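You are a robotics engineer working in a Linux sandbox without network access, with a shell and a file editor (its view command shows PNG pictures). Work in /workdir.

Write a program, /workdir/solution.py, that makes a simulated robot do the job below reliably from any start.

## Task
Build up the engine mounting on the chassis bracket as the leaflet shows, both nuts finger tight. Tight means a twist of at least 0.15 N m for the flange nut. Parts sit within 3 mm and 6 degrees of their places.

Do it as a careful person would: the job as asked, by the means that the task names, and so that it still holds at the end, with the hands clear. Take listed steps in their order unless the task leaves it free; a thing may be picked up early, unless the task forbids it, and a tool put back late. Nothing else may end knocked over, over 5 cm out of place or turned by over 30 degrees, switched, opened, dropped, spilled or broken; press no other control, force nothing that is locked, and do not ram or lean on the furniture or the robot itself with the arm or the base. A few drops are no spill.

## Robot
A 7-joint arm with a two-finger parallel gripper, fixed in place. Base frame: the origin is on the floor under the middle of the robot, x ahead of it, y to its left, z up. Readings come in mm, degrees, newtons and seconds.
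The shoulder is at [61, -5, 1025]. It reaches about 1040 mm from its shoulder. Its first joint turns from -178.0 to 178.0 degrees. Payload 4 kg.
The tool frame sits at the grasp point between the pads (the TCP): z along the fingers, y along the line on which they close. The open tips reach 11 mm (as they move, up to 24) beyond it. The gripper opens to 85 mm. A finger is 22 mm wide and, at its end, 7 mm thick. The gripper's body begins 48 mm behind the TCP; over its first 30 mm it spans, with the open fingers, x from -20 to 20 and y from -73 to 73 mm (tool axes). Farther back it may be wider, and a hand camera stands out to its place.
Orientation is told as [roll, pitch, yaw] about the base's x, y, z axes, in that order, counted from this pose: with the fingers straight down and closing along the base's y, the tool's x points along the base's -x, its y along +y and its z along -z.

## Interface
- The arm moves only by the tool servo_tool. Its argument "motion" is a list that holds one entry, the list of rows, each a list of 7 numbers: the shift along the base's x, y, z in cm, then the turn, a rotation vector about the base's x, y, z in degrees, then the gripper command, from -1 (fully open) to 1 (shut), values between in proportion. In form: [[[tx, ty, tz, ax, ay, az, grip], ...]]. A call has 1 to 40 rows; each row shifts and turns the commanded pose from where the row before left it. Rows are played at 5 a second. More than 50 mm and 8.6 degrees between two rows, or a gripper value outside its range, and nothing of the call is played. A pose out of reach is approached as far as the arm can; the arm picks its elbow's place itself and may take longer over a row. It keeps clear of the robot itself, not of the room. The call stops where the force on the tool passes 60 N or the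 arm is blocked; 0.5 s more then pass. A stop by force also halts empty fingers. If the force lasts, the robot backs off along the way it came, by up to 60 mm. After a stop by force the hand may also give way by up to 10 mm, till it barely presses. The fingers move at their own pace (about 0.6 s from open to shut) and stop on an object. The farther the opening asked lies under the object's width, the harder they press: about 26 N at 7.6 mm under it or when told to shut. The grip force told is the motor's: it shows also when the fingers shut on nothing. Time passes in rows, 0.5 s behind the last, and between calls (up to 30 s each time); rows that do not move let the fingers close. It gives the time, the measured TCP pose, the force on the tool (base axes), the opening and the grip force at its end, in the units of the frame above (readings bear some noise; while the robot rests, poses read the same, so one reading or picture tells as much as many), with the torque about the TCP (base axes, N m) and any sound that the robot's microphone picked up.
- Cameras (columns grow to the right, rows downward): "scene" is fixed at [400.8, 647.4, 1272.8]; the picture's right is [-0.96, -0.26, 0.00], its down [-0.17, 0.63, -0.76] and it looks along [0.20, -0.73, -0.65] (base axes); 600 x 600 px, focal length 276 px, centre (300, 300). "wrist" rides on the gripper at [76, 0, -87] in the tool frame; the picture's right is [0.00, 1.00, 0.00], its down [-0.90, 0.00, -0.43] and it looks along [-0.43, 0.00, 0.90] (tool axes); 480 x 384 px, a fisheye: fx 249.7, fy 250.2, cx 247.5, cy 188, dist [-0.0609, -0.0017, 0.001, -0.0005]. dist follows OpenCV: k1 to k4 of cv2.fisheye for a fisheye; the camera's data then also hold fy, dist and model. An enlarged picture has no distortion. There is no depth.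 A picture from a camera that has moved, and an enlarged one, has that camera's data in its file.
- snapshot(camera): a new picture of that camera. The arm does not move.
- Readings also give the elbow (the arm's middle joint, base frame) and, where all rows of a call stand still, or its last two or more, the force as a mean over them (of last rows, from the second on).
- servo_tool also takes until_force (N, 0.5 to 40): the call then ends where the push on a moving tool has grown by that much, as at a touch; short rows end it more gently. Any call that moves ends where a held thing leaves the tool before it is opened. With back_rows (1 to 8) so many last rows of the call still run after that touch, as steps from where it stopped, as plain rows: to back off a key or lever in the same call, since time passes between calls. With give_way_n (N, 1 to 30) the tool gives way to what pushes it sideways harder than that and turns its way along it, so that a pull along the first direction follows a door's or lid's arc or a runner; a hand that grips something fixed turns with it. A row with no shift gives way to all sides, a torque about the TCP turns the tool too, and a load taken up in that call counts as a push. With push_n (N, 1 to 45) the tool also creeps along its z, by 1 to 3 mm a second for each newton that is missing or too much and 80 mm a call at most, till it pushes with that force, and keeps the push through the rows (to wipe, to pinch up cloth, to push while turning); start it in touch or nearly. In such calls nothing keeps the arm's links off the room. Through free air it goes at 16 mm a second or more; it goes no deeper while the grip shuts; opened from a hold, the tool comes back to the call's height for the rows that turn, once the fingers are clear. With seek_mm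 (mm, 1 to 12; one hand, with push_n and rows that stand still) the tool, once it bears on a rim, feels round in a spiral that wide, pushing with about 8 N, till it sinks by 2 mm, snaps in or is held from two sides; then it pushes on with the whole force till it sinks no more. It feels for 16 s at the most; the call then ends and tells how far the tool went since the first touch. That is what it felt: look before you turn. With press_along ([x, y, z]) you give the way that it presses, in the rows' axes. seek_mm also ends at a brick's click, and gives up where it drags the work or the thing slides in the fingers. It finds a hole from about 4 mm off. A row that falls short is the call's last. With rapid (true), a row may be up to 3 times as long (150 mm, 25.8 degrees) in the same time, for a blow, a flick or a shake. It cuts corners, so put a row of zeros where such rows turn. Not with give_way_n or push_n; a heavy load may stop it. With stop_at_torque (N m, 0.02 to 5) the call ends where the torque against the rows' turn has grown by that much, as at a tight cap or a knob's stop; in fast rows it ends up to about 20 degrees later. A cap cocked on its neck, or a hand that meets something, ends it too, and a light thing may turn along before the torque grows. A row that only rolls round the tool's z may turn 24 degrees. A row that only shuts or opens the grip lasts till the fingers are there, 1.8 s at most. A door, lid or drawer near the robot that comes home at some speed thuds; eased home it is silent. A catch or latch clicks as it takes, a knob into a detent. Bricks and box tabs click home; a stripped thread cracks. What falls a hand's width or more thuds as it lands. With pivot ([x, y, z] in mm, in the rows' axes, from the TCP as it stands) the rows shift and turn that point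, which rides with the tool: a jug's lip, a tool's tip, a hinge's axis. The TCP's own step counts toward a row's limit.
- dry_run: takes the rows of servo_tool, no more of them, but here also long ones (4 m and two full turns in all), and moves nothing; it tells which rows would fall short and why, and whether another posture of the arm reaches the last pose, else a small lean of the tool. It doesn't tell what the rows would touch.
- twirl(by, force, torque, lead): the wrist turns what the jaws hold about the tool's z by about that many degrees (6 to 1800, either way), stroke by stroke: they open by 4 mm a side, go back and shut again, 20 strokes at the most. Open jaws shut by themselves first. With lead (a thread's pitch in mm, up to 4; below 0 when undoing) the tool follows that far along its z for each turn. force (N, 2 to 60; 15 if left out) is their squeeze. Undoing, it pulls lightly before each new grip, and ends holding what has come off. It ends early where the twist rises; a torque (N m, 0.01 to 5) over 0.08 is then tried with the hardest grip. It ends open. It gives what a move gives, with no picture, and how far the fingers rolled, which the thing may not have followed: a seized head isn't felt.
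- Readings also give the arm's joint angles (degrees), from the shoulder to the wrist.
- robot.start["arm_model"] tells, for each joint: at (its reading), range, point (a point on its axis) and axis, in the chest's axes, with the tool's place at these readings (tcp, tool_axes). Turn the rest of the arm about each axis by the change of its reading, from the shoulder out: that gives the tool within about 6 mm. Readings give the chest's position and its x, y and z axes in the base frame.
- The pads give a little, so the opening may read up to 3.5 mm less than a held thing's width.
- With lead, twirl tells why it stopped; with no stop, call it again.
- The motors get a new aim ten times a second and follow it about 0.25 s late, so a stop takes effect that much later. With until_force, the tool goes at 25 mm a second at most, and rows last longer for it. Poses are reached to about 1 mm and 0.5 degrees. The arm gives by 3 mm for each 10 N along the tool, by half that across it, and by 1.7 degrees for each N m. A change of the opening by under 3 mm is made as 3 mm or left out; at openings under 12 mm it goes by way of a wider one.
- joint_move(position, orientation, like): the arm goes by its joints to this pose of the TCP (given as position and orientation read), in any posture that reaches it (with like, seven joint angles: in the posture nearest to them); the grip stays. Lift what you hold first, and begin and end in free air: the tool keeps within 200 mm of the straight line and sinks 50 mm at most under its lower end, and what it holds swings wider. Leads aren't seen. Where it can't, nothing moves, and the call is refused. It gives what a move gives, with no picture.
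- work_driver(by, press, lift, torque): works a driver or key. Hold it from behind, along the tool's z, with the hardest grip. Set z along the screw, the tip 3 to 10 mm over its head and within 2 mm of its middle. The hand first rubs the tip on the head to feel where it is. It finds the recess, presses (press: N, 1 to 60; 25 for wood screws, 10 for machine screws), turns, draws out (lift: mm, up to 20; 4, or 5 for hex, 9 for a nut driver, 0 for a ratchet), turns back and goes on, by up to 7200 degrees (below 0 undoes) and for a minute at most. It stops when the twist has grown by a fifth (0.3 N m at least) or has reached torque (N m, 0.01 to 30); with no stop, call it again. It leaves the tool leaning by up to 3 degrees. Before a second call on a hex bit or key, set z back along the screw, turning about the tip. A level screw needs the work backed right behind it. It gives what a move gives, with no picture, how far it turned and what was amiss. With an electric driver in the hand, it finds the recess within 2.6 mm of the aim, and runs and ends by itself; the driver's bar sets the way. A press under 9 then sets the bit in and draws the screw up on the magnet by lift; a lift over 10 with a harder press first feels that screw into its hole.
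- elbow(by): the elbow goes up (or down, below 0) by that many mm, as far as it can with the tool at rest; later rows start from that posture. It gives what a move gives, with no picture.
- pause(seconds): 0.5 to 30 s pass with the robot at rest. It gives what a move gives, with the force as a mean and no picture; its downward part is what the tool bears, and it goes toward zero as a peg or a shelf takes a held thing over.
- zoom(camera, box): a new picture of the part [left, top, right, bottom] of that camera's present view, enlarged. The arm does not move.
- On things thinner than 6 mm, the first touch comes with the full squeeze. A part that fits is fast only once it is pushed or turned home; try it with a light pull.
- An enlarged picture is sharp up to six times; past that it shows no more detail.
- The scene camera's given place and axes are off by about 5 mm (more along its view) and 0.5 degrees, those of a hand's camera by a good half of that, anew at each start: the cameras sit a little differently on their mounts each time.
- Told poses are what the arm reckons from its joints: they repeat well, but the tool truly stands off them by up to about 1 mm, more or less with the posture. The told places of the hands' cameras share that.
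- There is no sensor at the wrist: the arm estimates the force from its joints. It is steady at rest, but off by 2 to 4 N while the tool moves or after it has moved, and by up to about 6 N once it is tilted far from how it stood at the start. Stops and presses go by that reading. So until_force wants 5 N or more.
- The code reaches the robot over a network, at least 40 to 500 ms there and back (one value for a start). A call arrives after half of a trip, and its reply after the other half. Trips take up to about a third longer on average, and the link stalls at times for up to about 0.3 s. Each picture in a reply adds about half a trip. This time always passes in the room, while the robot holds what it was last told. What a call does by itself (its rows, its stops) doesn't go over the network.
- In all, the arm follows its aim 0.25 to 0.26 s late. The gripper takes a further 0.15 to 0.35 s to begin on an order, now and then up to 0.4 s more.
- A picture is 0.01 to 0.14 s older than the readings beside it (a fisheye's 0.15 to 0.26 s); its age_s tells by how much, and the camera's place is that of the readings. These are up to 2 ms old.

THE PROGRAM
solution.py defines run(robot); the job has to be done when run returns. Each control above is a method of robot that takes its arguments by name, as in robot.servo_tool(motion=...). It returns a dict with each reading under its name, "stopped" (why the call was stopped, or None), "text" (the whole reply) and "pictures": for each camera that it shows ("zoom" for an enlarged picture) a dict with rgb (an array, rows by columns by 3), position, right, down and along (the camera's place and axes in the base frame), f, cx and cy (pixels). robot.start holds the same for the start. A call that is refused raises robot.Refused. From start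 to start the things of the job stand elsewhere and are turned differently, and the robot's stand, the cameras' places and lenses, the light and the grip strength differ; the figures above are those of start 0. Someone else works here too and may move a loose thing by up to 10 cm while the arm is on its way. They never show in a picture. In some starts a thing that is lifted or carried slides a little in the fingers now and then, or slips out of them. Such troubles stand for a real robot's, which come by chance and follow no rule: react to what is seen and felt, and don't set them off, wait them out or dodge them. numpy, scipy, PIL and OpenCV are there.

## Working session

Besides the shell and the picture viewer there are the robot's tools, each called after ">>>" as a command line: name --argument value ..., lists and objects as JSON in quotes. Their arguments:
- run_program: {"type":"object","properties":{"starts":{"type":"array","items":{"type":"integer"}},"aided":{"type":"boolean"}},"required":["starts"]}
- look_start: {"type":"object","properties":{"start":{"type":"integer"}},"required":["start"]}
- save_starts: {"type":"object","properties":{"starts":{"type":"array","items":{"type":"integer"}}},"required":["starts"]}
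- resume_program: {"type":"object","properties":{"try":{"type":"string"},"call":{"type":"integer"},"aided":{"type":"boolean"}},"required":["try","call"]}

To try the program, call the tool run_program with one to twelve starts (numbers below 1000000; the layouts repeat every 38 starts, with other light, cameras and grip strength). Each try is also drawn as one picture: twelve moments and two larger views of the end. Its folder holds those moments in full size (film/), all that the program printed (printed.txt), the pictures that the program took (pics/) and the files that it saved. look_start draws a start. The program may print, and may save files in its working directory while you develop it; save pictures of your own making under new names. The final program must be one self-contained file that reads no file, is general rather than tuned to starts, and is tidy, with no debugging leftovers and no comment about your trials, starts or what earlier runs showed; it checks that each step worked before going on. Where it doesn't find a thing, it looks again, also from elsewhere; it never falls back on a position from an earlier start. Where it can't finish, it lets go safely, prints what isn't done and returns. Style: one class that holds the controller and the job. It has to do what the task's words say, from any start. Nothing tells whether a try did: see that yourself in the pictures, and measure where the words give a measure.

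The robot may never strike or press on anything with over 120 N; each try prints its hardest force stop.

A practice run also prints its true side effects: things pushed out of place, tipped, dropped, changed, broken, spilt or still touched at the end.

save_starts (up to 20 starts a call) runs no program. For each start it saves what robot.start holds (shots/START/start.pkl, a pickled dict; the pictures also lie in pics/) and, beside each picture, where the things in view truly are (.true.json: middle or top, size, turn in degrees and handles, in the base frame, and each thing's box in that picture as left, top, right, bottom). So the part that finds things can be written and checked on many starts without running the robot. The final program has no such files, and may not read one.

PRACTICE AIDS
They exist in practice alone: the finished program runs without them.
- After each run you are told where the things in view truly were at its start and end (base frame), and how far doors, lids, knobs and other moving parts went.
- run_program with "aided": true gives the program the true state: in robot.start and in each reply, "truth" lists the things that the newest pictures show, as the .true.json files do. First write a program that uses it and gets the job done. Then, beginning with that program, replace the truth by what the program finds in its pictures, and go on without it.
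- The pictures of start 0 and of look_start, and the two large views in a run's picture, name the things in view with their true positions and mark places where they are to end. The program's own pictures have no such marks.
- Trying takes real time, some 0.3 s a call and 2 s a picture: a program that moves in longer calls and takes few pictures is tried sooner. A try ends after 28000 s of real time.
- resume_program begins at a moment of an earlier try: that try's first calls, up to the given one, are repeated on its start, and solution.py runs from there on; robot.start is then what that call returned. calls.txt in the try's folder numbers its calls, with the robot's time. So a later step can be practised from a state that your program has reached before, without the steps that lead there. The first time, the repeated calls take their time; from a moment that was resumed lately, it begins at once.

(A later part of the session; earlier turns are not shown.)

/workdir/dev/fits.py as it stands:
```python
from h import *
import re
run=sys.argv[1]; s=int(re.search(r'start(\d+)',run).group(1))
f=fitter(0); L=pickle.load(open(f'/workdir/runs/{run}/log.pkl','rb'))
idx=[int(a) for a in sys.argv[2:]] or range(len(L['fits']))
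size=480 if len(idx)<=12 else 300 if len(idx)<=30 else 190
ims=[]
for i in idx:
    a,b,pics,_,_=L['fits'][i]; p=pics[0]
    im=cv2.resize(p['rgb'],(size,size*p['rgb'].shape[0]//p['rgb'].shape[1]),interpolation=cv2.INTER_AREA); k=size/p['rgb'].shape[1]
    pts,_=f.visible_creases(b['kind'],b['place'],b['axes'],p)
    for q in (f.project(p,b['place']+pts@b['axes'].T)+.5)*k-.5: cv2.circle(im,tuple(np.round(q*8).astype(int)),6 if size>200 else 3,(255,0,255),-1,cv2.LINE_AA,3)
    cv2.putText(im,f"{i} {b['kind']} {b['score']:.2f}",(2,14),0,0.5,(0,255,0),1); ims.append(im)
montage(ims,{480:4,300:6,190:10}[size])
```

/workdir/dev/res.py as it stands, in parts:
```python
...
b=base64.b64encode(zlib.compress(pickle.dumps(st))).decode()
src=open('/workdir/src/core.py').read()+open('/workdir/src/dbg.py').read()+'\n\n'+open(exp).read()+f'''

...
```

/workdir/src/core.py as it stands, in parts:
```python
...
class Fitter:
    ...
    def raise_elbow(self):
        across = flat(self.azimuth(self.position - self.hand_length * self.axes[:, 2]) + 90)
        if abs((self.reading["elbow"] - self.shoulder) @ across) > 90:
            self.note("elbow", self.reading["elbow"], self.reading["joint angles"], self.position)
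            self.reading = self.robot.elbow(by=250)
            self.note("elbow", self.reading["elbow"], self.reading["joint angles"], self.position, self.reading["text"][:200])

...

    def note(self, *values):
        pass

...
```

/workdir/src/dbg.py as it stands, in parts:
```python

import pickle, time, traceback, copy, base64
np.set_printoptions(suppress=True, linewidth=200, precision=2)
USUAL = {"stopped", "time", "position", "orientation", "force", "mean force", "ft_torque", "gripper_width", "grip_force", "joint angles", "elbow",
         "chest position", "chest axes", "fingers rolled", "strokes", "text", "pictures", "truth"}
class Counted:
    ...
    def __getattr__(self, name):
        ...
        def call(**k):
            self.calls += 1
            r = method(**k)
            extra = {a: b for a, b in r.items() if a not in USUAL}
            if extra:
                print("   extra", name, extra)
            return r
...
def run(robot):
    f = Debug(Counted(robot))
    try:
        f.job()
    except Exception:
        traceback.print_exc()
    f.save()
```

View /tmp/m.png

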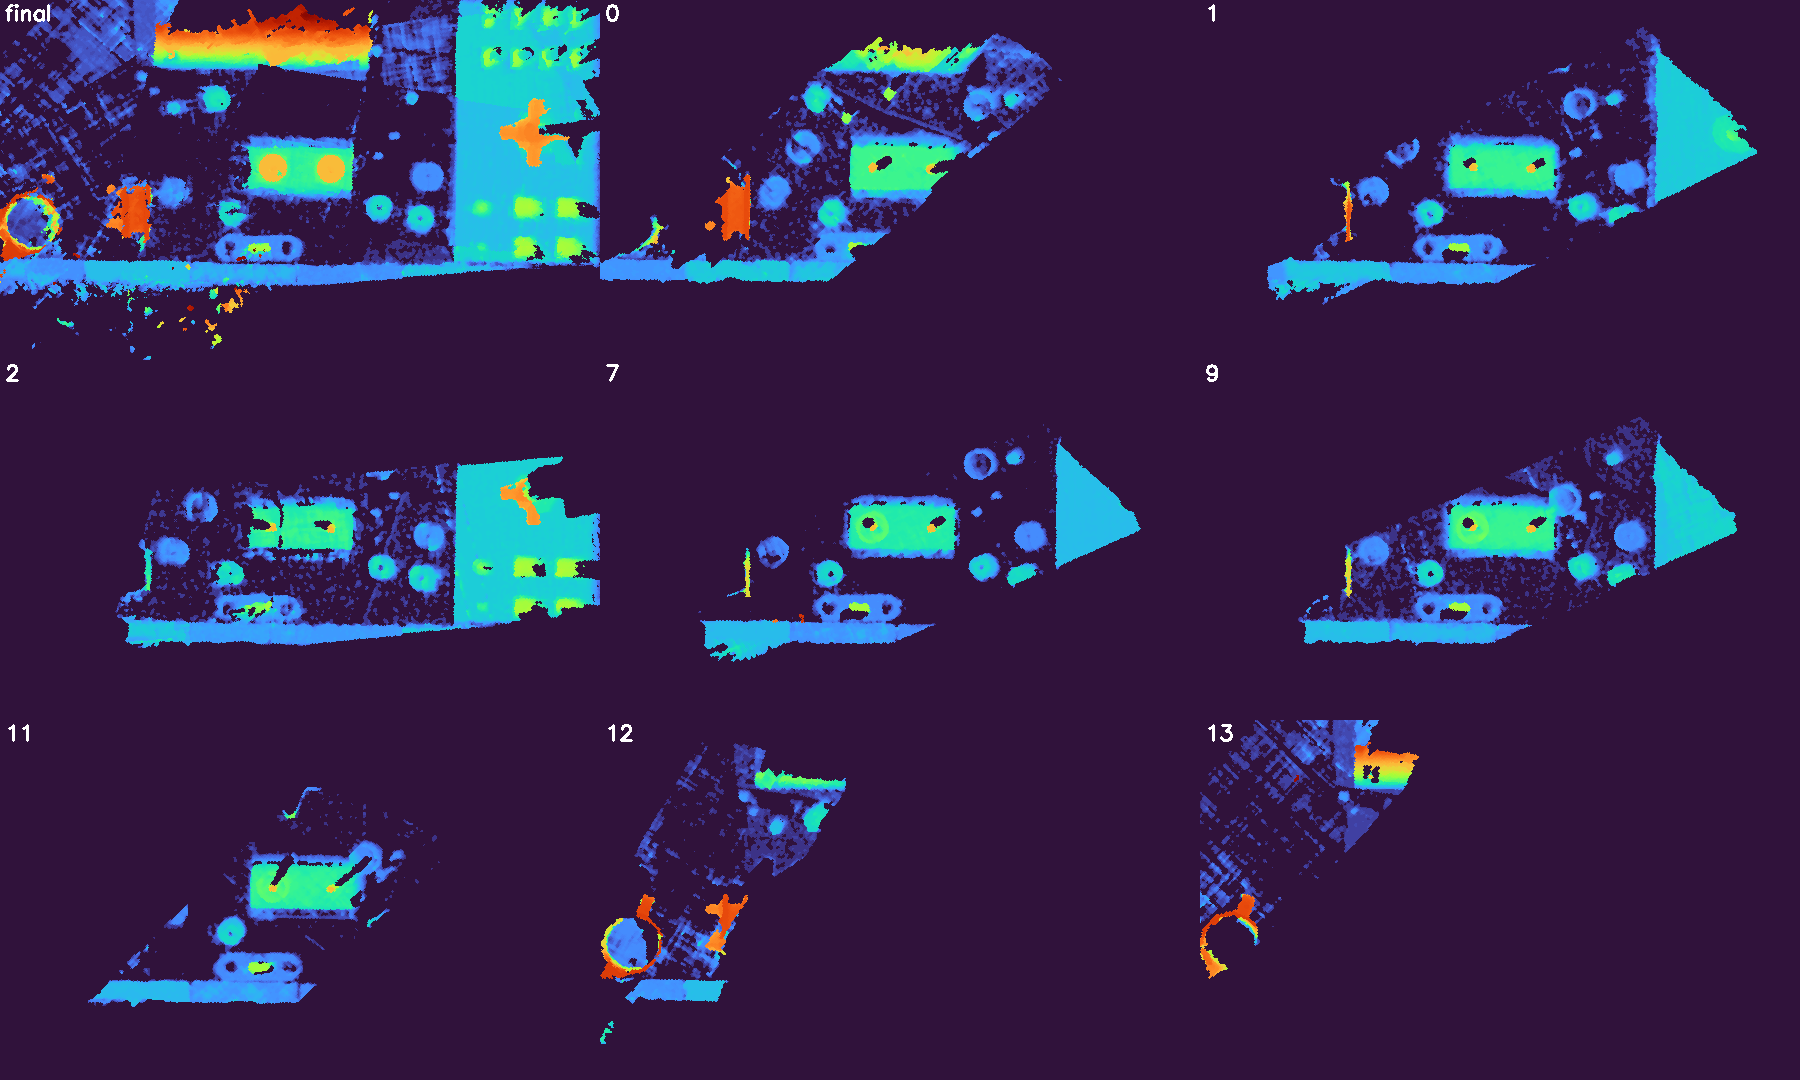

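>>> run_program --starts '[0,1,3]'

```text
start 0: the program ran to its end; ended at 787 s after 470 calls; force stops 0; side effects: em top rubber1 is still touched; picture: runs/017_start0/film.png
truly, at the start (base frame, mm): 
truly, at the end (base frame, mm): 
 z of": [200.0, -180.0]}
   extra servo_tool {"joints allow a turn about the tool's z of": [190.0, -190.0]}
   extra zoom {'1.81 times; it has an f, cx and cy of its own': ''}
   extra zoom {'1.82 times; it has an f, cx and cy of its own': ''}
   extra zoom {'1.82 times; it has an f, cx and cy of its own': ''}
   extra servo_tool {"joints allow a turn about the tool's z of": [200.0, -180.0]}
   extra zoom {'1.81 times; it has an f, cx and cy of its own': ''}
   extra zoom {'1.82 times; it has an f, cx and cy of its own': ''}
   extra zoom {'1.82 times; it has an f, cx and cy of its own': ''}
[765] detect cup_down(-246,-1)0.93 nut(-284,64)0.77 nut(4,104)0.63
   extra servo_tool {"joints allow a turn about the tool's z of": [210.0, -220.0]}
   extra zoom {'1.81 times; it has an f, cx and cy of its own': ''}
   extra zoom {'1.82 times; it has an f, cx and cy of its own': ''}
   extra zoom {'1.82 times; it has an f, cx and cy of its own': ''}
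   extra servo_tool {"joints allow a turn about the tool's z of": [220.0, -210.0]}
   extra zoom {'1.81 times; it has an f, cx and cy of its own': ''}
   extra zoom {'1.82 times; it has an f, cx and cy of its own': ''}
   extra zoom {'1.82 times; it has an f, cx and cy of its own': ''}
[775] detect cup_down(260,20)0.96 nut(3,104)0.77
   extra servo_tool {"joints allow a turn about the tool's z of": [190.0, -240.0]}
   extra zoom {'1.81 times; it has an f, cx and cy of its own': ''}
   extra zoom {'1.82 times; it has an f, cx and cy of its own': ''}
   extra zoom {'1.82 times; it has an f, cx and cy of its own': ''}
   extra servo_tool {"joints allow a turn about the tool's z of": [240.0, -230.0]}
   extra zoom {'1.81 times; it has an f, cx and cy of its own': ''}
   extra zoom {'1.82 times; it has an f, cx and cy of its own': ''}
   extra zoom {'1.82 times; it has an f, cx and cy of its own': ''}
[785] detect cup_down(260,20)0.94 nut(3,104)0.69 sleeve(358,-59)0.54
Traceback (most recent call last):
  File "solution.py", line 996, in run
    f.job()
    ~~~~~^^
  File "solution.py", line 878, in job
    self.build_in(name, number)
    ~~~~~~~~~~~~~^^^^^^^^^^^^^^
  File "solution.py", line 854, in build_in
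    if not self.pick(self.look_for(name)):
                     ~~~~~~~~~~~~~^^^^^^
  File "solution.py", line 926, in look_for
    return super().look_for(kind)
           ~~~~~~~~~~~~~~~~^^^^^^
  File "solution.py", line 682, in look_for
    raise Stuck(f"no {kind} was found")
<run_path>.Stuck: no rubber down was found

start 1: the program ran to its end; ended at 615 s after 384 calls; force stops 0; side effects: none; picture: runs/017_start1/film.png
truly, at the start (base frame, mm): 
truly, at the end (base frame, mm): 
350.0, -30.0]}
   extra zoom {'1.81 times; it has an f, cx and cy of its own': ''}
   extra zoom {'1.82 times; it has an f, cx and cy of its own': ''}
   extra zoom {'1.82 times; it has an f, cx and cy of its own': ''}
[598] elbow [330.9, 65.0, 1340.1] [15.0, 42.1, -51.7, 78.9, -143.5, -67.4, 156.3] [470.5 378.4 953.8]
   extra elbow {'out of reach, approached as far as the arm can': 'row 1'}
[602] elbow [257.9, 119.0, 1376.1] [32.4, 33.6, -17.0, 79.7, -169.0, -60.2, 174.5] [470.2 378.7 953.9] time: 602.3
position: [470.2, 378.7, 953.9]
orientation: [0.1, 8.0, -134.5]
force: [0.2, 0.1, -1.6]
ft_torque: [0.1, 0.1, -0.04]
gripper_width: 70.0
grip_force: 0.1
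joint angles: [32.4, 33.6, -17.0, 7
[602] detect cup_down(252,-4)0.92 nut(18,120)0.76 nut(260,148)0.74
   extra servo_tool {"joints allow a turn about the tool's z of": [340.0, -60.0]}
   extra zoom {'1.81 times; it has an f, cx and cy of its own': ''}
   extra zoom {'1.82 times; it has an f, cx and cy of its own': ''}
   extra zoom {'1.82 times; it has an f, cx and cy of its own': ''}
   extra servo_tool {"joints allow a turn about the tool's z of": [350.0, -50.0]}
   extra zoom {'1.81 times; it has an f, cx and cy of its own': ''}
   extra zoom {'1.82 times; it has an f, cx and cy of its own': ''}
   extra zoom {'1.82 times; it has an f, cx and cy of its own': ''}
[611] elbow [265.1, 68.9, 1386.0] [20.9, 31.6, -59.6, 100.1, -146.5, -58.4, 153.1] [279.3 397.2 953.5]
   extra elbow {'out of reach, approached as far as the arm can': 'row 1'}
[615] elbow [202.9, 88.0, 1411.1] [33.9, 23.9, -37.0, 100.5, -162.0, -53.0, 167.0] [279.2 397.2 953.7] time: 614.8
position: [279.2, 397.2, 953.7]
orientation: [-0.3, 8.1, -115.6]
force: [-1.4, -0.6, -1.1]
ft_torque: [-0.02, -0.24, 0.01]
gripper_width: 70.0
grip_force: 0.1
joint angles: [33.9, 23.9, -3
[615] detect cup_down(253,-4)0.97 rubber_down(263,-126)0.87 nut(260,149)0.77 nut(18,120)0.75 sleeve(358,-63)0.55
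Traceback (most recent call last):
  File "solution.py", line 996, in run
    f.job()
    ~~~~~^^
  File "solution.py", line 878, in job
    self.build_in(name, number)
    ~~~~~~~~~~~~~^^^^^^^^^^^^^^
  File "solution.py", line 854, in build_in
    if not self.pick(self.look_for(name)):
                     ~~~~~~~~~~~~~^^^^^^
  File "solution.py", line 926, in look_for
    return super().look_for(kind)
           ~~~~~~~~~~~~~~~~^^^^^^
  File "solution.py", line 682, in look_for
    raise Stuck(f"no {kind} was found")
<run_path>.Stuck: no rubber up was found

start 3: the program ran to its end; ended at 491 s after 282 calls; force stops 0; side effects: em low rubber0 is still touched; picture: runs/017_start3/film.png
truly, at the start (base frame, mm): 
truly, at the end (base frame, mm): 
 -0.31 -2.93] turn [-0.53  7.08  0.  ] w 46.4
[462]   fit50 rubber up 0.76 shift [ 1.87 -0.28 -1.78] turn [-0.05 11.   -0.  ] w 46.4
   extra servo_tool {"joints allow a turn about the tool's z of": [150.0, -260.0]}
   extra servo_tool {"joints allow a turn about the tool's z of": [150.0, -260.0]}
   extra servo_tool {"joints allow a turn about the tool's z of": [150.0, -260.0]}
   extra servo_tool {"joints allow a turn about the tool's z of": [150.0, -260.0]}
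   extra zoom {'3.10 times; it has an f, cx and cy of its own': ''}
[471]   fit51 rubber up 0.77 shift [ 0.2   0.59 -0.39] turn [ 0.09  0.41 -0.  ] w 46.4
   extra servo_tool {"joints allow a turn about the tool's z of": [150.0, -250.0]}
   extra servo_tool {"joints allow a turn about the tool's z of": [150.0, -250.0]}
   extra servo_tool {"joints allow a turn about the tool's z of": [150.0, -250.0]}
   extra servo_tool {"joints allow a turn about the tool's z of": [150.0, -250.0]}
   extra zoom {'3.06 times; it has an f, cx and cy of its own': ''}
[478]   fit52 rubber up 0.8 shift [ 0.02 -0.22 -0.28] turn [0.1  0.06 0.  ] w 46.4
   extra servo_tool {"joints allow a turn about the tool's z of": [150.0, -250.0]}
   extra servo_tool {"joints allow a turn about the tool's z of": [150.0, -250.0]}
   extra servo_tool {"joints allow a turn about the tool's z of": [150.0, -250.0]}
   extra servo_tool {"joints allow a turn about the tool's z of": [150.0, -250.0]}
   extra servo_tool {"joints allow a turn about the tool's z of": [150.0, -250.0], 'stopped in row 10': "the force on the tool changed by as much as was asked; the commanded pose now lies on the row's line, as far along as the tool got"}
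[488] gap 43.22 [-0.2, -1.3, 0.4] stopped in row 10: the force on the tool changed by as much as was asked; the commanded pose now lies on the row's line, as far along as the tool got
   extra servo_tool {"joints allow a turn about the tool's z of": [150.0, -250.0]}
Traceback (most recent call last):
  File "solution.py", line 996, in run
    f.job()
    ~~~~~^^
  File "solution.py", line 878, in job
    self.build_in(name, number)
    ~~~~~~~~~~~~~^^^^^^^^^^^^^^
  File "solution.py", line 856, in build_in
    self.put_on(number)
    ~~~~~~~~~~~^^^^^^^^
  File "solution.py", line 922, in put_on
    return super().put_on(number)
           ~~~~~~~~~~~~~~^^^^^^^^
  File "solution.py", line 814, in put_on
    raise Stuck(f"the {name} does not go onto its stud")
<run_path>.Stuck: the rubber up does not go onto its stud
```

```bash
cd /workdir && cat > dev/p.sh <<'EOF'
#!/bin/bash
grep '^\[\|Stuck\|Error' /workdir/runs/$1/printed.txt | grep -v "STATE\|elbow" | sed 's/stopped in row \([0-9]*\): the force on the tool changed.*tool got/STOP\1/; s/; the commanded pose is now the measured one//; s/  */ /g; s/turn \[-\?0\. -\?0\. -\?0\.\]//' | cut -c1-${2:-200}
EOF
python - <<'EOF'
s=open('/workdir/src/dbg.py').read()
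a='''            extra = {a: b for a, b in r.items() if a not in USUAL}
            if extra:
                print("   extra", name, extra)'''
b='''            extra = {a: b for a, b in r.items() if a not in USUAL and not any(w in a for w in ("joints allow", "times; it has", "stopped in row"))}
            if extra:
                print("[extra]", name, extra)'''
assert a in s
s=s.replace(a,b)
a='''        traceback.print_exc()'''
b='''        print("[FAIL]", traceback.format_exc().strip().splitlines()[-1] if isinstance(sys.exc_info()[1], Stuck) else traceback.format_exc())
    print("\\n".join("." * 100 for _ in range(20)))
    print(f.summary)'''
s=s.replace(a,b).replace("import pickle,","import sys, pickle,")
s=s.replace('''    def note(self, *values):
''','''    summary = []

    def note(self, *values):
        if values[0] in ("DONE", "DROPPED") or values[0] == "gap" and values[1] > 2.8 or values[0] == "sits" and not values[-1]:
            self.summary.append(" ".join(str(np.round(v)) if isinstance(v, (float, np.ndarray)) else str(v) for v in values[:3 - (values[0] == "gap")]))
''')
s=s.replace('''    print("\\n".join("." * 100 for _ in range(20)))
''','''        f.summary.append(repr(sys.exc_info()[1]))
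    print(" " * 2500)
''')
open('/workdir/src/dbg.py','w').write(s)
s=open('/workdir/src/core.py').read()
s=s.replace(''', self.position, self.reading["text"][:200])''',''', self.position)''')
open('/workdir/src/core.py','w').write(s)
EOF
grep -h extra runs/017*/printed.txt | grep -v "times; it" | sed 's/"joints allow[^]]*\]//' | cut -c1-150 | sort | uniq -c | sort -rn | grep -v "as much as was" | head; dev/p.sh 017_start0 170 | awk 'NR>20' | grep -v "stud\|jaws [2-8]" | head -120
```

```text
    615    extra servo_tool {}
     11    extra elbow {'out of reach, approached as far as the arm can': 'row 1'}
      2    extra servo_tool {'out of reach, approached as far as the arm can': 'row 1 (row 1: joint 7 at its end (1 is at the shoulder); short by 9.0 mm and 3
      1    extra servo_tool {'out of reach, approached as far as the arm can': 'row 4 (row 4: joint 7 at its end (1 is at the shoulder); short by 8.0 mm and 3
[207] plan cup up [557.39 20.61 719.13] reach 498 twist 0 (0, 16)
[217] fit8 cup up 0.88 shift [-0. -0.05 -0. ]  w 73.3
[228] jaws 0 55.2 25.3 [-2.5, -0.2, 2.9]
[228] fit9 cup up 0.86 shift [-0.2 -0.43 -0. ]  w 55.2
[238] fit11 cup up 0.85 shift [-0.04 0.37 -0.12] turn [ 0.03 -0.13 -0. ] w 53.9
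[246] fit12 cup up 0.84 shift [-0.05 -0.02 0.13] turn [-0.17 0.21 0. ] w 53.9
[254] fit13 cup up 0.85 shift [-0.03 -0.06 -0.25] turn [-0.08 -0.15 -0. ] w 53.9
[264] gap 0.44 [-0.8, -0.8, 3.1] STOP25
[272] fit14 cup up 0.91 shift [-0.52 -0.1 -0.65]  w 70.0
[272] sits cup up 1 28 True
[281] detect rubber_up(-160,9)0.86 cup_down(-246,-1)0.92 nut(-284,64)0.75 nut(3,104)0.74 sleeve(-101,155)0.81 sleeve(-355,90)0.79
[281] plan sleeve [728.99 244.35 719.13] reach 714 twist 0 (5, 16)
[290] fit15 sleeve 0.77 shift [-0.16 0.09 -0.01]  w 34.1
[303] jaws 0 17.2 25.8 [1.1, -0.9, 2.4]
[303] fit16 sleeve 0.83 shift [-0.14 -1.27 -0.01]  w 17.2
[311] fit18 sleeve 0.85 shift [ 0.1 0.11 -0.52] turn [-0.24 0.14 -0. ] w 17.2
[319] fit19 sleeve 0.88 shift [ 0.16 -0.11 -0.06] turn [-0.03 0. 0. ] w 17.2
[326] gap 0.41 [-0.6, 0.4, 2.2] STOP24
[333] fit20 sleeve 0.81 shift [-0.02 0.47 0.66]  w 70.4
[333] sits sleeve 0 31 True
[342] detect cup_down(-246,-1)0.96 nut(-283,64)0.79 sleeve(-354,90)0.79
[342] plan sleeve [865.69 21.85 719.13] reach 806 twist -50 (40, 16)
[352] fit21 sleeve 0.9 shift [0.36 0.43 0.3 ]  w 34.3
[366] jaws 0 17.6 26.0 [-1.3, 0.6, 1.3]
[366] fit22 sleeve 0.88 shift [ 0.03 -0.35 0.02]  w 17.6
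[378] fit24 sleeve 0.84 shift [ 0.69 -0.25 -1.02] turn [0.49 0.06 0. ] w 17.6
[384] fit25 sleeve 0.86 shift [ 0.07 -0.15 -0.25] turn [-0.02 0.04 0. ] w 17.6
[390] gap 1.19 [-2.9, 0.2, 4.2] STOP23
[399] fit26 sleeve 0.83 shift [-0.13 -0.67 -0.15]  w 70.0
[399] sits sleeve 1 31 True
[409] detect rubber_up(177,-32)0.89 cup_down(260,20)0.95 rubber_down(237,-127)0.88 foot(16,-116)0.81 nut(2,104)0.73
[409] plan rubber up [398.35 303.06 719.13] reach 457 twist 60 (0, 16)
[420] fit27 rubber up 0.87 shift [-0.08 -0.22 -0. ]  w 64.0
[431] fit28 rubber up 0.69 shift [ 0.09 0.01 -0. ] turn [ 0. -0. -0.] w 46.4
[440] fit30 rubber up 0.84 shift [ 0.16 -0.48 -1.17] turn [-0.17 0.04 -0. ] w 46.4
[449] fit31 rubber up 0.83 shift [ 0.06 -0.24 0.03] turn [0.14 0.07 0. ] w 46.4
[456] fit32 rubber up 0.83 shift [-0.09 0.21 0.01] turn [ 0.08 0. -0. ] w 46.4
[470] gap -1.78 [-1.7, 1.2, 2.8] STOP25
[477] fit33 rubber up 0.87 shift [ 0.24 -1.11 0.13]  w 70.4
[477] sits rubber up 0 31 True
[486] detect rubber_up(-160,9)0.90 cup_down(-246,-1)0.96 rubber_down(-258,-112)0.85 nut(-284,64)0.75 nut(3,104)0.69
[486] plan rubber up [669.27 98.56 719.13] reach 618 twist 0 (0, 16)
[496] fit34 rubber up 0.9 shift [-0.09 -0.39 -0. ]  w 64.5
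[509] fit35 rubber up 0.86 shift [-0.02 -0.03 -0. ]  w 46.4
[518] fit37 rubber up 0.93 shift [-0.49 -0.26 -0.19] turn [ 0.06 -0.21 0. ] w 46.4
[523] fit38 rubber up 0.91 shift [ 0.32 0.28 -0.23] turn [ 0.19 0.04 -0. ] w 46.4
[530] gap -0.48 [-0.9, 0.7, 3.0] STOP24
[536] fit39 rubber up 0.9 shift [-0.03 0.14 0.11]  w 70.4
[536] sits rubber up 1 31 True
[546] detect cup_down(260,21)0.92 foot(16,-116)0.82 rubber_down(237,-127)0.82 rubber_down(-258,-112)0.81 nut(-42,-127)0.50
[546] plan foot [456.5 130.93 719.13] reach 419 twist -73 (0, 16)
[556] fit40 foot 0.86 shift [0. 0.23 0. ] turn [ 0. 0. -0.14] w 28.4
[571] jaws 0 12.1 25.5 [-0.7, -0.7, 2.9]
[571] fit41 foot 0.88 shift [ 0.19 -1.14 0. ] turn [-0. -0. 0.35] w 12.1
[578] fit42 foot 0.89 shift [-0.29 -0.19 0.13] turn [-0.17 -0.04 0. ] w 12.1
[582] fit43 foot 0.9 shift [ 0.24 0.12 -0.24] turn [0.15 0.31 0. ] w 12.1
[587] gap 0.01 [-2.9, -1.7, -1.1] STOP18
[594] fit44 foot 0.92 shift [ 0.16 -0.01 0.91]  w 70.8
[594] sits foot 0 49 True
[604] detect cup_down(260,20)0.97 rubber_down(237,-127)0.92
[604] plan rubber down [289.23 275.87 719.13] reach 362 twist -110 (15, 16)
[615] fit45 rubber down 0.77 shift [ 0.06 -0.24 0.02]  w 64.9
[625] fit46 rubber down 0.61 shift [-0.01 -0.49 -0. ]  w 46.4
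[637] fit48 rubber down 0.71 shift [ 0.71 -0.73 -0.78] turn [ 0.6 -0.23 0. ] w 46.4
[646] fit49 rubber down 0.78 shift [-0.78 0.35 -1.5 ] turn [-0.38 -5.53 -0. ] w 46.4
[650] fit50 rubber down 0.72 shift [-0.07 0.03 0.53] turn [-0.1 -0.45 0. ] w 46.4
[659] gap -0.92 [-0.9, -1.9, 8.6] None
[667] fit51 rubber down 0.8 shift [-0.23 -0.32 -0.51]  w 70.0
[667] sits rubber down 0 53 True
[676] detect cup_down(-246,-1)0.96 rubber_down(-258,-112)0.88 nut(-284,65)0.74
[676] plan rubber down [655.94 -56.49 719.13] reach 598 twist 120 (-20, 16)
[688] fit52 rubber down 0.74 shift [ 0.24 -0.33 -0.09]  w 64.0
[700] fit53 rubber down 0.53 shift [-0.25 -0.31 0.09]  w 46.4
[702] DROPPED rubber down [ 103.59 -253. 46.97]
[713] detect cup_down(-246,-1)0.96 nut(-284,65)0.73
[724] detect cup_down(260,21)0.92 nut(3,104)0.79
[733] detect cup_down(-246,-1)0.96 nut(-284,65)0.77 nut(3,104)0.62
[743] detect nut(-283,64)0.67
[754] detect 
[765] detect cup_down(-246,-1)0.93 nut(-284,64)0.77 nut(4,104)0.63
[775] detect cup_down(260,20)0.96 nut(3,104)0.77
[785] detect cup_down(260,20)0.94 nut(3,104)0.69 sleeve(358,-59)0.54
 raise Stuck(f"no {kind} was found")
<run_path>.Stuck: no rubber down was found
```

```bash
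cd /workdir && dev/p.sh 017_start3 190 | grep -v "stud\|jaws [5-8]" | cut -c1-170; grep "jaws 45" runs/017*/printed.txt
```

```text
[11] bracket 720.7 0.74 134.0 [551.2 200.36]
[92] detect cup_up(-195,45)0.92 cup_down(255,-12)0.96 cup_down(-250,-42)0.95 cup_up(156,131)0.89 rubber_up(161,-73)0.86 rubber_up(-166,142)0.84 foot(-83,-153)0.90 rubber_
[92] level 719.04 [ 0.54 -0.78 3.69 0.23 -0.1 -0.16] ([592.8, 163.9, 747.0], 0.64) ([510.9, 246.0, 747.0], 0.73)
[119] detect cup_up(156,131)0.99 nut(224,141)0.80 sleeve(-21,154)0.83 sleeve(-107,106)0.79
[119] plan cup up [536.7 403.28 719.04] reach 624 twist 60 (0, 16)
[129] fit0 cup up 0.93 shift [ 0.06 0.32 -0. ]  w 72.0
[139] jaws 0 55.6 44.5 [1.0, 0.0, 0.0]
[139] fit1 cup up 0.88 shift [-0.29 0.04 -0. ]  w 55.6
[148] fit3 cup up 0.89 shift [-0.24 -0.7 0.26] turn [-0.02 -0.1 -0. ] w 55.6
[157] fit4 cup up 0.87 shift [ 0.05 0.03 -0.16] turn [0.06 0.04 0. ] w 55.6
[165] fit5 cup up 0.87 shift [-0.1 -0.17 0.2 ] turn [-0. -0.03 -0. ] w 55.6
[173] gap -0.6 [0.5, -0.8, 1.0] STOP25
[180] fit6 cup up 0.9 shift [0.31 0.35 0.09]  w 70.4
[180] sits cup up 0 28 True
[190] detect cup_up(-195,45)0.96 cup_down(-250,-41)0.94 rubber_up(-166,142)0.87 rubber_down(-139,-85)0.83 nut(-251,125)0.79 sleeve(-22,155)0.82 sleeve(-107,106)0.79
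[190] plan cup up [719.02 91.69 719.04] reach 662 twist 0 (0, 16)
[200] fit7 cup up 0.91 shift [-0.21 0.1 -0. ]  w 73.6
[208] jaws 0 55.2 44.9 [-0.3, -0.6, 0.8]
[208] fit8 cup up 0.87 shift [ 0.27 -0.29 0. ]  w 55.2
[218] fit10 cup up 0.84 shift [-0.17 -0.05 0.34] turn [ 0.04 -0.07 0. ] w 55.2
[225] fit11 cup up 0.87 shift [-0.09 -0.27 0.05] turn [ 0.03 -0.02 0. ] w 55.2
[232] gap -0.3 [-0.2, -1.2, 0.8] STOP25
[240] fit12 cup up 0.89 shift [ 0.23 -0.26 -0.45]  w 70.8
[240] sits cup up 1 28 True
[249] detect rubber_up(-166,142)0.91 cup_down(-250,-42)0.92 sleeve(-107,106)0.86 nut(-251,124)0.78 sleeve(-22,155)0.75
[249] plan sleeve [701.88 196.96 719.04] reach 669 twist 0 (0, 16)
[258] fit13 sleeve 0.86 shift [-0.27 0.04 0. ]  w 33.6
[272] jaws 0 17.6 44.5 [-0.3, -1.1, -0.4]
[272] fit14 sleeve 0.81 shift [0.19 0.5 0. ]  w 17.6
[279] fit16 sleeve 0.84 shift [-0.53 -0.14 0.64] turn [ 0.02 -0.07 0. ] w 17.6
[286] fit17 sleeve 0.84 shift [ 0.07 -0.01 -0.14] turn [ 0.01 -0.03 -0. ] w 17.6
[292] gap -0.3 [0.1, -1.7, 1.0] STOP24
[294] jaws 28.6 28.4 0.1 [0.3, -1.8, 0.5]
[300] fit18 sleeve 0.91 shift [0.13 0.34 0.76]  w 70.8
[300] sits sleeve 0 31 True
[310] detect rubber_up(-166,142)0.89 cup_down(-250,-42)0.88 nut(-251,124)0.78 sleeve(-22,155)0.84 nut(224,141)0.76
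[310] plan sleeve [677.62 292.17 719.04] reach 682 twist -10 (0, 16)
[318] fit19 sleeve 0.84 shift [-0.34 -0.13 0. ]  w 33.6
[327] jaws 0 18.0 44.5 [0.2, 0.8, 1.6]
[327] fit20 sleeve 0.8 shift [0.44 0.1 0. ]  w 18.0
[335] fit22 sleeve 0.86 shift [-0.43 -0.45 0.22] turn [ 0.25 -0.07 0. ] w 18.0
[338] fit23 sleeve 0.86 shift [-0.35 0.02 -0.11] turn [-0.05 -0.07 0. ] w 18.0
[346] fit24 sleeve 0.86 shift [ 0.2 0.2 -0.01] turn [0. 0.13 0. ] w 18.0
[359] gap 0.0 [-1.7, -1.2, 1.4] STOP24
[361] jaws 29.0 28.8 0.1 [-1.3, -1.2, 0.9]
[367] fit25 sleeve 0.87 shift [-0.29 -0.39 0.16]  w 70.4
[367] sits sleeve 1 31 True
[377] detect cup_down(255,-12)0.97 rubber_up(161,-73)0.90 rubber_down(240,-94)0.89 rubber_down(-139,-86)0.88
[377] plan rubber up [386.96 265.08 719.04] reach 421 twist -70 (0, 16)
[388] fit26 rubber up 0.86 shift [ 0.18 -0.1 0. ]  w 64.4
[398] jaws 45 44.8 6.3 [0.2, -0.9, 0.7]
[398] fit27 rubber up 0.64 shift [-0.24 0.13 -0. ] turn [ 0. 0. -0.] w 44.8
[406] fit29 rubber up 0.74 shift [ 0.99 -0.45 -1.17] turn [ 0.05 -0.09 -0. ] w 44.8
[412] fit30 rubber up 0.74 shift [ 0.1 -0.08 -0.04] turn [ 0.13 0.36 -0. ] w 44.8
[415] gap 43.61 [-0.1, -0.4, 0.7] STOP10
[420] fit32 rubber up 0.54 shift [-0.55 0.09 -0.16] turn [ 0.54 -0.45 0. ] w 46.4
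[420] fit33 rubber up 0.58 shift [-1.36 0.18 0.81] turn [ 0.68 -0.71 0. ] w 46.4
[420] fit34 rubber up 0.58 shift [-1.73 0.29 1.32] turn [ 0.58 -0.7 -0. ] w 46.4
[429] fit35 rubber up 0.56 shift [-0.05 -0.17 0.24] turn [0.23 0.12 0. ] w 46.4
[429] fit36 rubber up 0.56 shift [-0.23 -0.11 0.46] turn [ 0.36 0.1 -0. ] w 46.4
[429] fit37 rubber up 0.56 shift [-0.28 -0.11 0.51] turn [ 0.37 0.07 -0. ] w 46.4
[435] fit38 rubber up 0.59 shift [-0.01 0.27 0.16] turn [ 0.19 -0.15 -0. ] w 46.4
[435] fit39 rubber up 0.59 shift [0.02 0.28 0.11] turn [ 0.14 -0.14 0. ] w 46.4
[435] fit40 rubber up 0.63 shift [ 6.12 0.11 -5.68] turn [-0.87 3.82 -0. ] w 46.4
[442] gap 40.56 [1.7, -1.1, 1.8] STOP10
[447] fit42 rubber up 0.31 shift [-2.21 0.23 -0.21] turn [-0.59 -0.92 -0. ] w 46.4
[447] fit43 rubber up 0.67 shift [ 2.97 0.08 -0.62] turn [-0.11 13.72 -0. ] w 46.4
[447] fit44 rubber up 0.67 shift [ 2.97 0.08 -0.63] turn [-0.11 13.73 -0. ] w 46.4
[453] fit45 rubber up 0.66 shift [-0.21 -0.2 -0.19] turn [0.15 0.09 0. ] w 46.4
[453] fit46 rubber up 0.66 shift [-0.23 -0.19 -0.18] turn [0.12 0.07 0. ] w 46.4
[453] fit47 rubber up 0.66 shift [-0.28 -0.19 -0.12] turn [ 0.11 0.05 -0. ] w 46.4
[457] gap 43.84 [0.6, -2.3, -0.4] STOP9
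[462] fit49 rubber up 0.46 shift [ 3.23 -0.31 -2.93] turn [-0.53 7.08 0. ] w 46.4
[462] fit50 rubber up 0.76 shift [ 1.87 -0.28 -1.78] turn [-0.05 11. -0. ] w 46.4
[471] fit51 rubber up 0.77 shift [ 0.2 0.59 -0.39] turn [ 0.09 0.41 -0. ] w 46.4
[478] fit52 rubber up 0.8 shift [ 0.02 -0.22 -0.28] turn [0.1 0.06 0. ] w 46.4
[488] gap 43.22 [-0.2, -1.3, 0.4] STOP10
runs/017_start0/printed.txt:[431]   jaws 45 46.4 3.3 [-0.4, 0.0, 2.9]
runs/017_start0/printed.txt:[509]   jaws 45 46.4 5.0 [-0.4, 0.6, 1.0]
runs/017_start0/printed.txt:[625]   jaws 45 46.4 4.1 [0.5, -0.6, 3.2]
runs/017_start0/printed.txt:[700]   jaws 45 46.4 2.3 [-1.3, -1.8, 3.2]
runs/017_start1/printed.txt:[432]   jaws 45 46.0 2.4 [-0.2, -1.3, -0.5]
runs/017_start1/printed.txt:[498]   jaws 45 46.0 2.6 [-0.2, -1.7, -1.4]
runs/017_start3/printed.txt:[398]   jaws 45 44.8 6.3 [0.2, -0.9, 0.7]
```

```bash
cd /workdir && dev/p.sh 017_start1 260 | grep -v "fit\|jaws [2-8]"; grep -A1 "out of reach.*joint 7" runs/017*/printed.txt | cut -c1-300; grep elbow runs/017_start1/printed.txt | grep '^\[' | cut -c1-140 | head -20
```

```text
[10] bracket 715.6 0.75 136.0 [480.92 276.33]
[89] detect cup_down(-241,-22)0.97 cup_up(150,-84)0.90 cup_down(252,-4)0.96 cup_up(-120,146)0.87 rubber_up(-228,61)0.84 foot(-160,-83)0.85 rubber_down(263,-126)0.82 rubber_down(-244,-109)0.78 nut(18,120)0.73 nut(260,149)0.69 sleeve(-62,99)0.74 sleeve(-296,-179
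[89] level 719.73 [ 1.22 -1.3 -4.65 -0.39 -0.14 -0.02] ([522.2, 234.8, 747.7], 0.65) ([440.2, 316.8, 747.7], 0.76)
[113] detect cup_up(150,-84)0.96 cup_down(252,-4)0.97 rubber_down(263,-126)0.84
[113] plan cup up [314.56 320.42 719.73] reach 408 twist 0 (0, 16)
[135] jaws 0 55.6 24.0 [-1.2, -0.8, 0.0]
[172] gap 0.29 [-1.8, 0.0, -0.2] STOP25
[179] sits cup up 0 28 True
[188] detect cup_up(-120,146)0.97 rubber_up(-228,61)0.86 cup_down(-241,-22)0.93 rubber_up(120,178)0.81 cup_up(-159,-26)0.72 nut(18,120)0.73 sleeve(-62,98)0.76
[188] plan cup up [668.6 297.96 719.73] reach 675 twist -30 (0, 16)
[212] jaws 0 55.6 23.5 [-1.0, -0.8, -0.9]
[250] gap 0.33 [-0.4, -0.9, 0.5] STOP25
[257] sits cup up 1 28 True
[266] detect cup_down(-241,-22)0.98 rubber_up(-227,61)0.78 foot(-160,-83)0.80 rubber_down(-244,-109)0.73 sleeve(-296,-179)0.80
[266] plan sleeve [569.22 -58.05 719.73] reach 508 twist 20 (26, 16)
[290] jaws 0 17.6 23.5 [-0.1, -1.5, -1.5]
[330] gap 0.99 [-1.0, -0.1, -0.6] STOP24
[338] sits sleeve 0 31 True
[351] detect rubber_up(-228,61)0.88 rubber_up(120,178)0.82 sleeve(-62,98)0.85 nut(18,120)0.76
[351] plan sleeve [593.75 304.01 719.73] reach 611 twist 0 (0, 16)
[368] jaws 0 17.6 23.9 [-0.9, -0.2, -1.6]
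[394] gap 0.23 [-0.8, 0.0, -0.4] STOP24
[402] sits sleeve 1 31 True
[414] detect rubber_up(-228,61)0.90 cup_down(-241,-22)0.95 nut(18,120)0.69 nut(-160,-24)0.54
[414] plan rubber up [686.84 161.6 719.73] reach 643 twist 0 (0, 16)
[435] DROPPED rubber up [ 205.88 -114.53 56.67]
[446] detect cup_down(-241,-22)0.95 nut(18,120)0.68
[459] detect rubber_up(120,178)0.90 nut(18,120)0.79 nut(260,148)0.74
[459] plan rubber up [518.24 487.3 719.73] reach 667 twist 20 (0, 16)
[464] short [518.24 487.3 953.74] [514.8 478.5 953. ] None [31.4, 73.3, -100.2, 36.1, -92.0, -108.4, 175.2] [-1.3, -1.3, -1.3]
[465] short [518.24 487.3 953. ] [514.9 478.6 953.5] None [31.4, 73.2, -100.1, 36.1, -92.0, -108.4, 175.2] [-1.2, -1.3, -1.2]
[466] short [518.24 487.3 953.5 ] [514.8 478.5 953.3] None [31.4, 73.2, -100.1, 36.1, -92.1, -108.4, 175.2] [-1.2, -1.3, -1.3]
[477] detect rubber_up(120,178)0.90 nut(18,120)0.79 nut(260,148)0.75
[477] plan rubber up [518.61 487.79 719.73] reach 668 twist -60 (0, 16)
[524] gap -1.49 [-1.1, -1.1, 1.6] STOP25
[530] sits rubber up 0 31 True
[544] detect cup_down(-241,-22)0.97 cup_down(252,-4)0.93 foot(-160,-83)0.86 rubber_down(-244,-109)0.75 rubber_down(263,-126)0.72
[556] detect cup_down(-241,-22)0.98 foot(-160,-83)0.83 rubber_down(-245,-109)0.80
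[568] detect 
[576] detect 
[590] detect nut(18,120)0.71
[602] detect cup_down(252,-4)0.92 nut(18,120)0.76 nut(260,148)0.74
[615] detect cup_down(253,-4)0.97 rubber_down(263,-126)0.87 nut(260,149)0.77 nut(18,120)0.75 sleeve(358,-63)0.55
 raise Stuck(f"no {kind} was found")
<run_path>.Stuck: no rubber up was found
runs/017_start1/printed.txt:   extra servo_tool {'out of reach, approached as far as the arm can': 'row 4 (row 4: joint 7 at its end (1 is at the shoulder); short by 8.0 mm and 3.0 degrees)', "joints allow a turn about the tool's z of": [350.0, 0.0], 'heard': 'thud'}
runs/017_start1/printed.txt-[464]   short [518.24 487.3  953.74] [514.8 478.5 953. ] None [31.4, 73.3, -100.2, 36.1, -92.0, -108.4, 175.2] [-1.3, -1.3, -1.3]
runs/017_start1/printed.txt:   extra servo_tool {'out of reach, approached as far as the arm can': 'row 1 (row 1: joint 7 at its end (1 is at the shoulder); short by 9.0 mm and 3.0 degrees)', "joints allow a turn about the tool's z of": [350.0, 0.0]}
runs/017_start1/printed.txt-[465]   short [518.24 487.3  953.  ] [514.9 478.6 953.5] None [31.4, 73.2, -100.1, 36.1, -92.0, -108.4, 175.2] [-1.2, -1.3, -1.2]
runs/017_start1/printed.txt:   extra servo_tool {'out of reach, approached as far as the arm can': 'row 1 (row 1: joint 7 at its end (1 is at the shoulder); short by 9.0 mm and 3.0 degrees)', "joints allow a turn about the tool's z of": [350.0, 0.0]}
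runs/017_start1/printed.txt-[466]   short [518.24 487.3  953.5 ] [514.8 478.5 953.3] None [31.4, 73.2, -100.1, 36.1, -92.1, -108.4, 175.2] [-1.2, -1.3, -1.3]
[347] elbow [341.0, -20.8, 1337.0] [-2.7, 42.8, -55.5, 80.5, -141.2, -67.6, 154.4] [550.7 253.  953.5]
[351] elbow [295.0, 33.0, 1371.9] [9.5, 34.8, -29.5, 81.0, -160.9, -60.7, 168.5] [550.7 253.1 953.9] time: 350.7
[411] elbow [341.9, -70.0, 1329.0] [-12.4, 44.3, -49.0, 73.2, -144.1, -69.0, 158.3] [630.8 123.7 953.2]
[414] elbow [321.0, -24.1, 1354.1] [-3.8, 39.0, -29.6, 73.5, -159.3, -64.3, 168.2] [631.1 124.  954.1] time: 414.4
[443] elbow [348.9, -81.9, 1319.0] [-14.3, 46.3, -54.5, 73.0, -139.5, -71.3, 155.4] [630.8 123.5 954.2]
[446] elbow [318.1, -15.0, 1357.1] [-2.0, 38.3, -26.2, 73.5, -161.5, -64.0, 169.6] [631.  123.8 954.3] time: 446.3
[455] elbow [347.9, 104.9, 1313.2] [21.4, 47.5, -50.2, 67.6, -142.0, -72.3, 158.9] [490.9 424.7 954.1]
[459] elbow [285.1, 149.1, 1348.2] [34.7, 40.1, -18.9, 68.2, -166.6, -65.7, 174.0] [491.1 424.8 953.9] time: 458.6
[472] elbow [446.9, 95.9, 1160.0] [15.8, 72.1, -102.0, 67.3, -97.1, -101.3, 141.9] [492.4 425.  953.9]
[477] elbow [298.9, 137.9, 1342.0] [31.2, 41.4, -26.5, 67.9, -160.6, -66.6, 170.4] [491.9 425.9 953.8] time: 476.9
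[540] elbow [227.0, -88.0, 1400.9] [-24.9, 27.4, -72.8, 111.9, -145.7, -55.9, 149.1] [397.3 180.8 953.4]
[544] elbow [178.0, -35.0, 1427.1] [-13.1, 17.7, -51.1, 112.2, -161.2, -49.9, 164.9] [397.3 180.8 953.5] time: 543.5
[552] elbow [266.0, -133.0, 1367.0] [-31.0, 36.3, -56.3, 91.5, -144.4, -62.3, 153.2] [558.2  30.9 953.8]
[556] elbow [246.9, -67.1, 1395.9] [-17.8, 28.6, -31.8, 92.0, -161.8, -56.1, 167.4] [558.2  31.3 953.4] time: 556.0
[564] elbow [325.8, -172.9, 1301.2] [-31.6, 49.6, -47.3, 61.2, -143.1, -74.4, 160.9] [ 675.4 -125.8  953.8]
[568] elbow [326.0, -122.9, 1326.0] [-23.7, 44.6, -26.1, 61.7, -160.3, -69.6, 170.4] [ 675.7 -125.7  953.4] time: 567.9
[586] elbow [377.8, -17.0, 1300.0] [-1.8, 49.7, -45.9, 60.1, -144.0, -74.5, 162.3] [663.7 189.  953.6]
[590] elbow [349.7, 32.1, 1328.1] [7.5, 44.2, -21.2, 61.0, -164.0, -69.3, 173.1] [662.8 189.1 953.4] time: 590.0
[598] elbow [330.9, 65.0, 1340.1] [15.0, 42.1, -51.7, 78.9, -143.5, -67.4, 156.3] [470.5 378.4 953.8]
[602] elbow [257.9, 119.0, 1376.1] [32.4, 33.6, -17.0, 79.7, -169.0, -60.2, 174.5] [470.2 378.7 953.9] time: 602.3
```

```bash
cd /workdir/dev && python fits.py 017_start3 27 28 29 30 31 32 35 40 43 45 50 52; grep "stud" ../runs/017_start3/printed.txt | cut -c1-100 | tail -8
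```

```text
[279]   fit15 stud 0.86 shift [-0.15  0.26  0.  ] turn [0. 0. 0.] w 17.6
[335]   fit21 stud 0.88 shift [-0.12  0.04  0.  ] turn [0. 0. 0.] w 18.0
[406]   fit28 stud 0.77 shift [ 0.08 -0.39  0.  ] turn [0. 0. 0.] w 44.8
[420]   fit31 stud 0.75 shift [-0.16  0.12  0.  ] turn [0. 0. 0.] w 46.4
[447]   fit41 stud 0.8 shift [ 0.38  0.09 -0.02] turn [0. 0. 0.] w 46.4
[462]   fit48 stud 0.74 shift [-0.26 -0.23  0.08] turn [0. 0. 0.] w 46.4
    raise Stuck(f"the {name} does not go onto its stud")
<run_path>.Stuck: the rubber up does not go onto its stud
```

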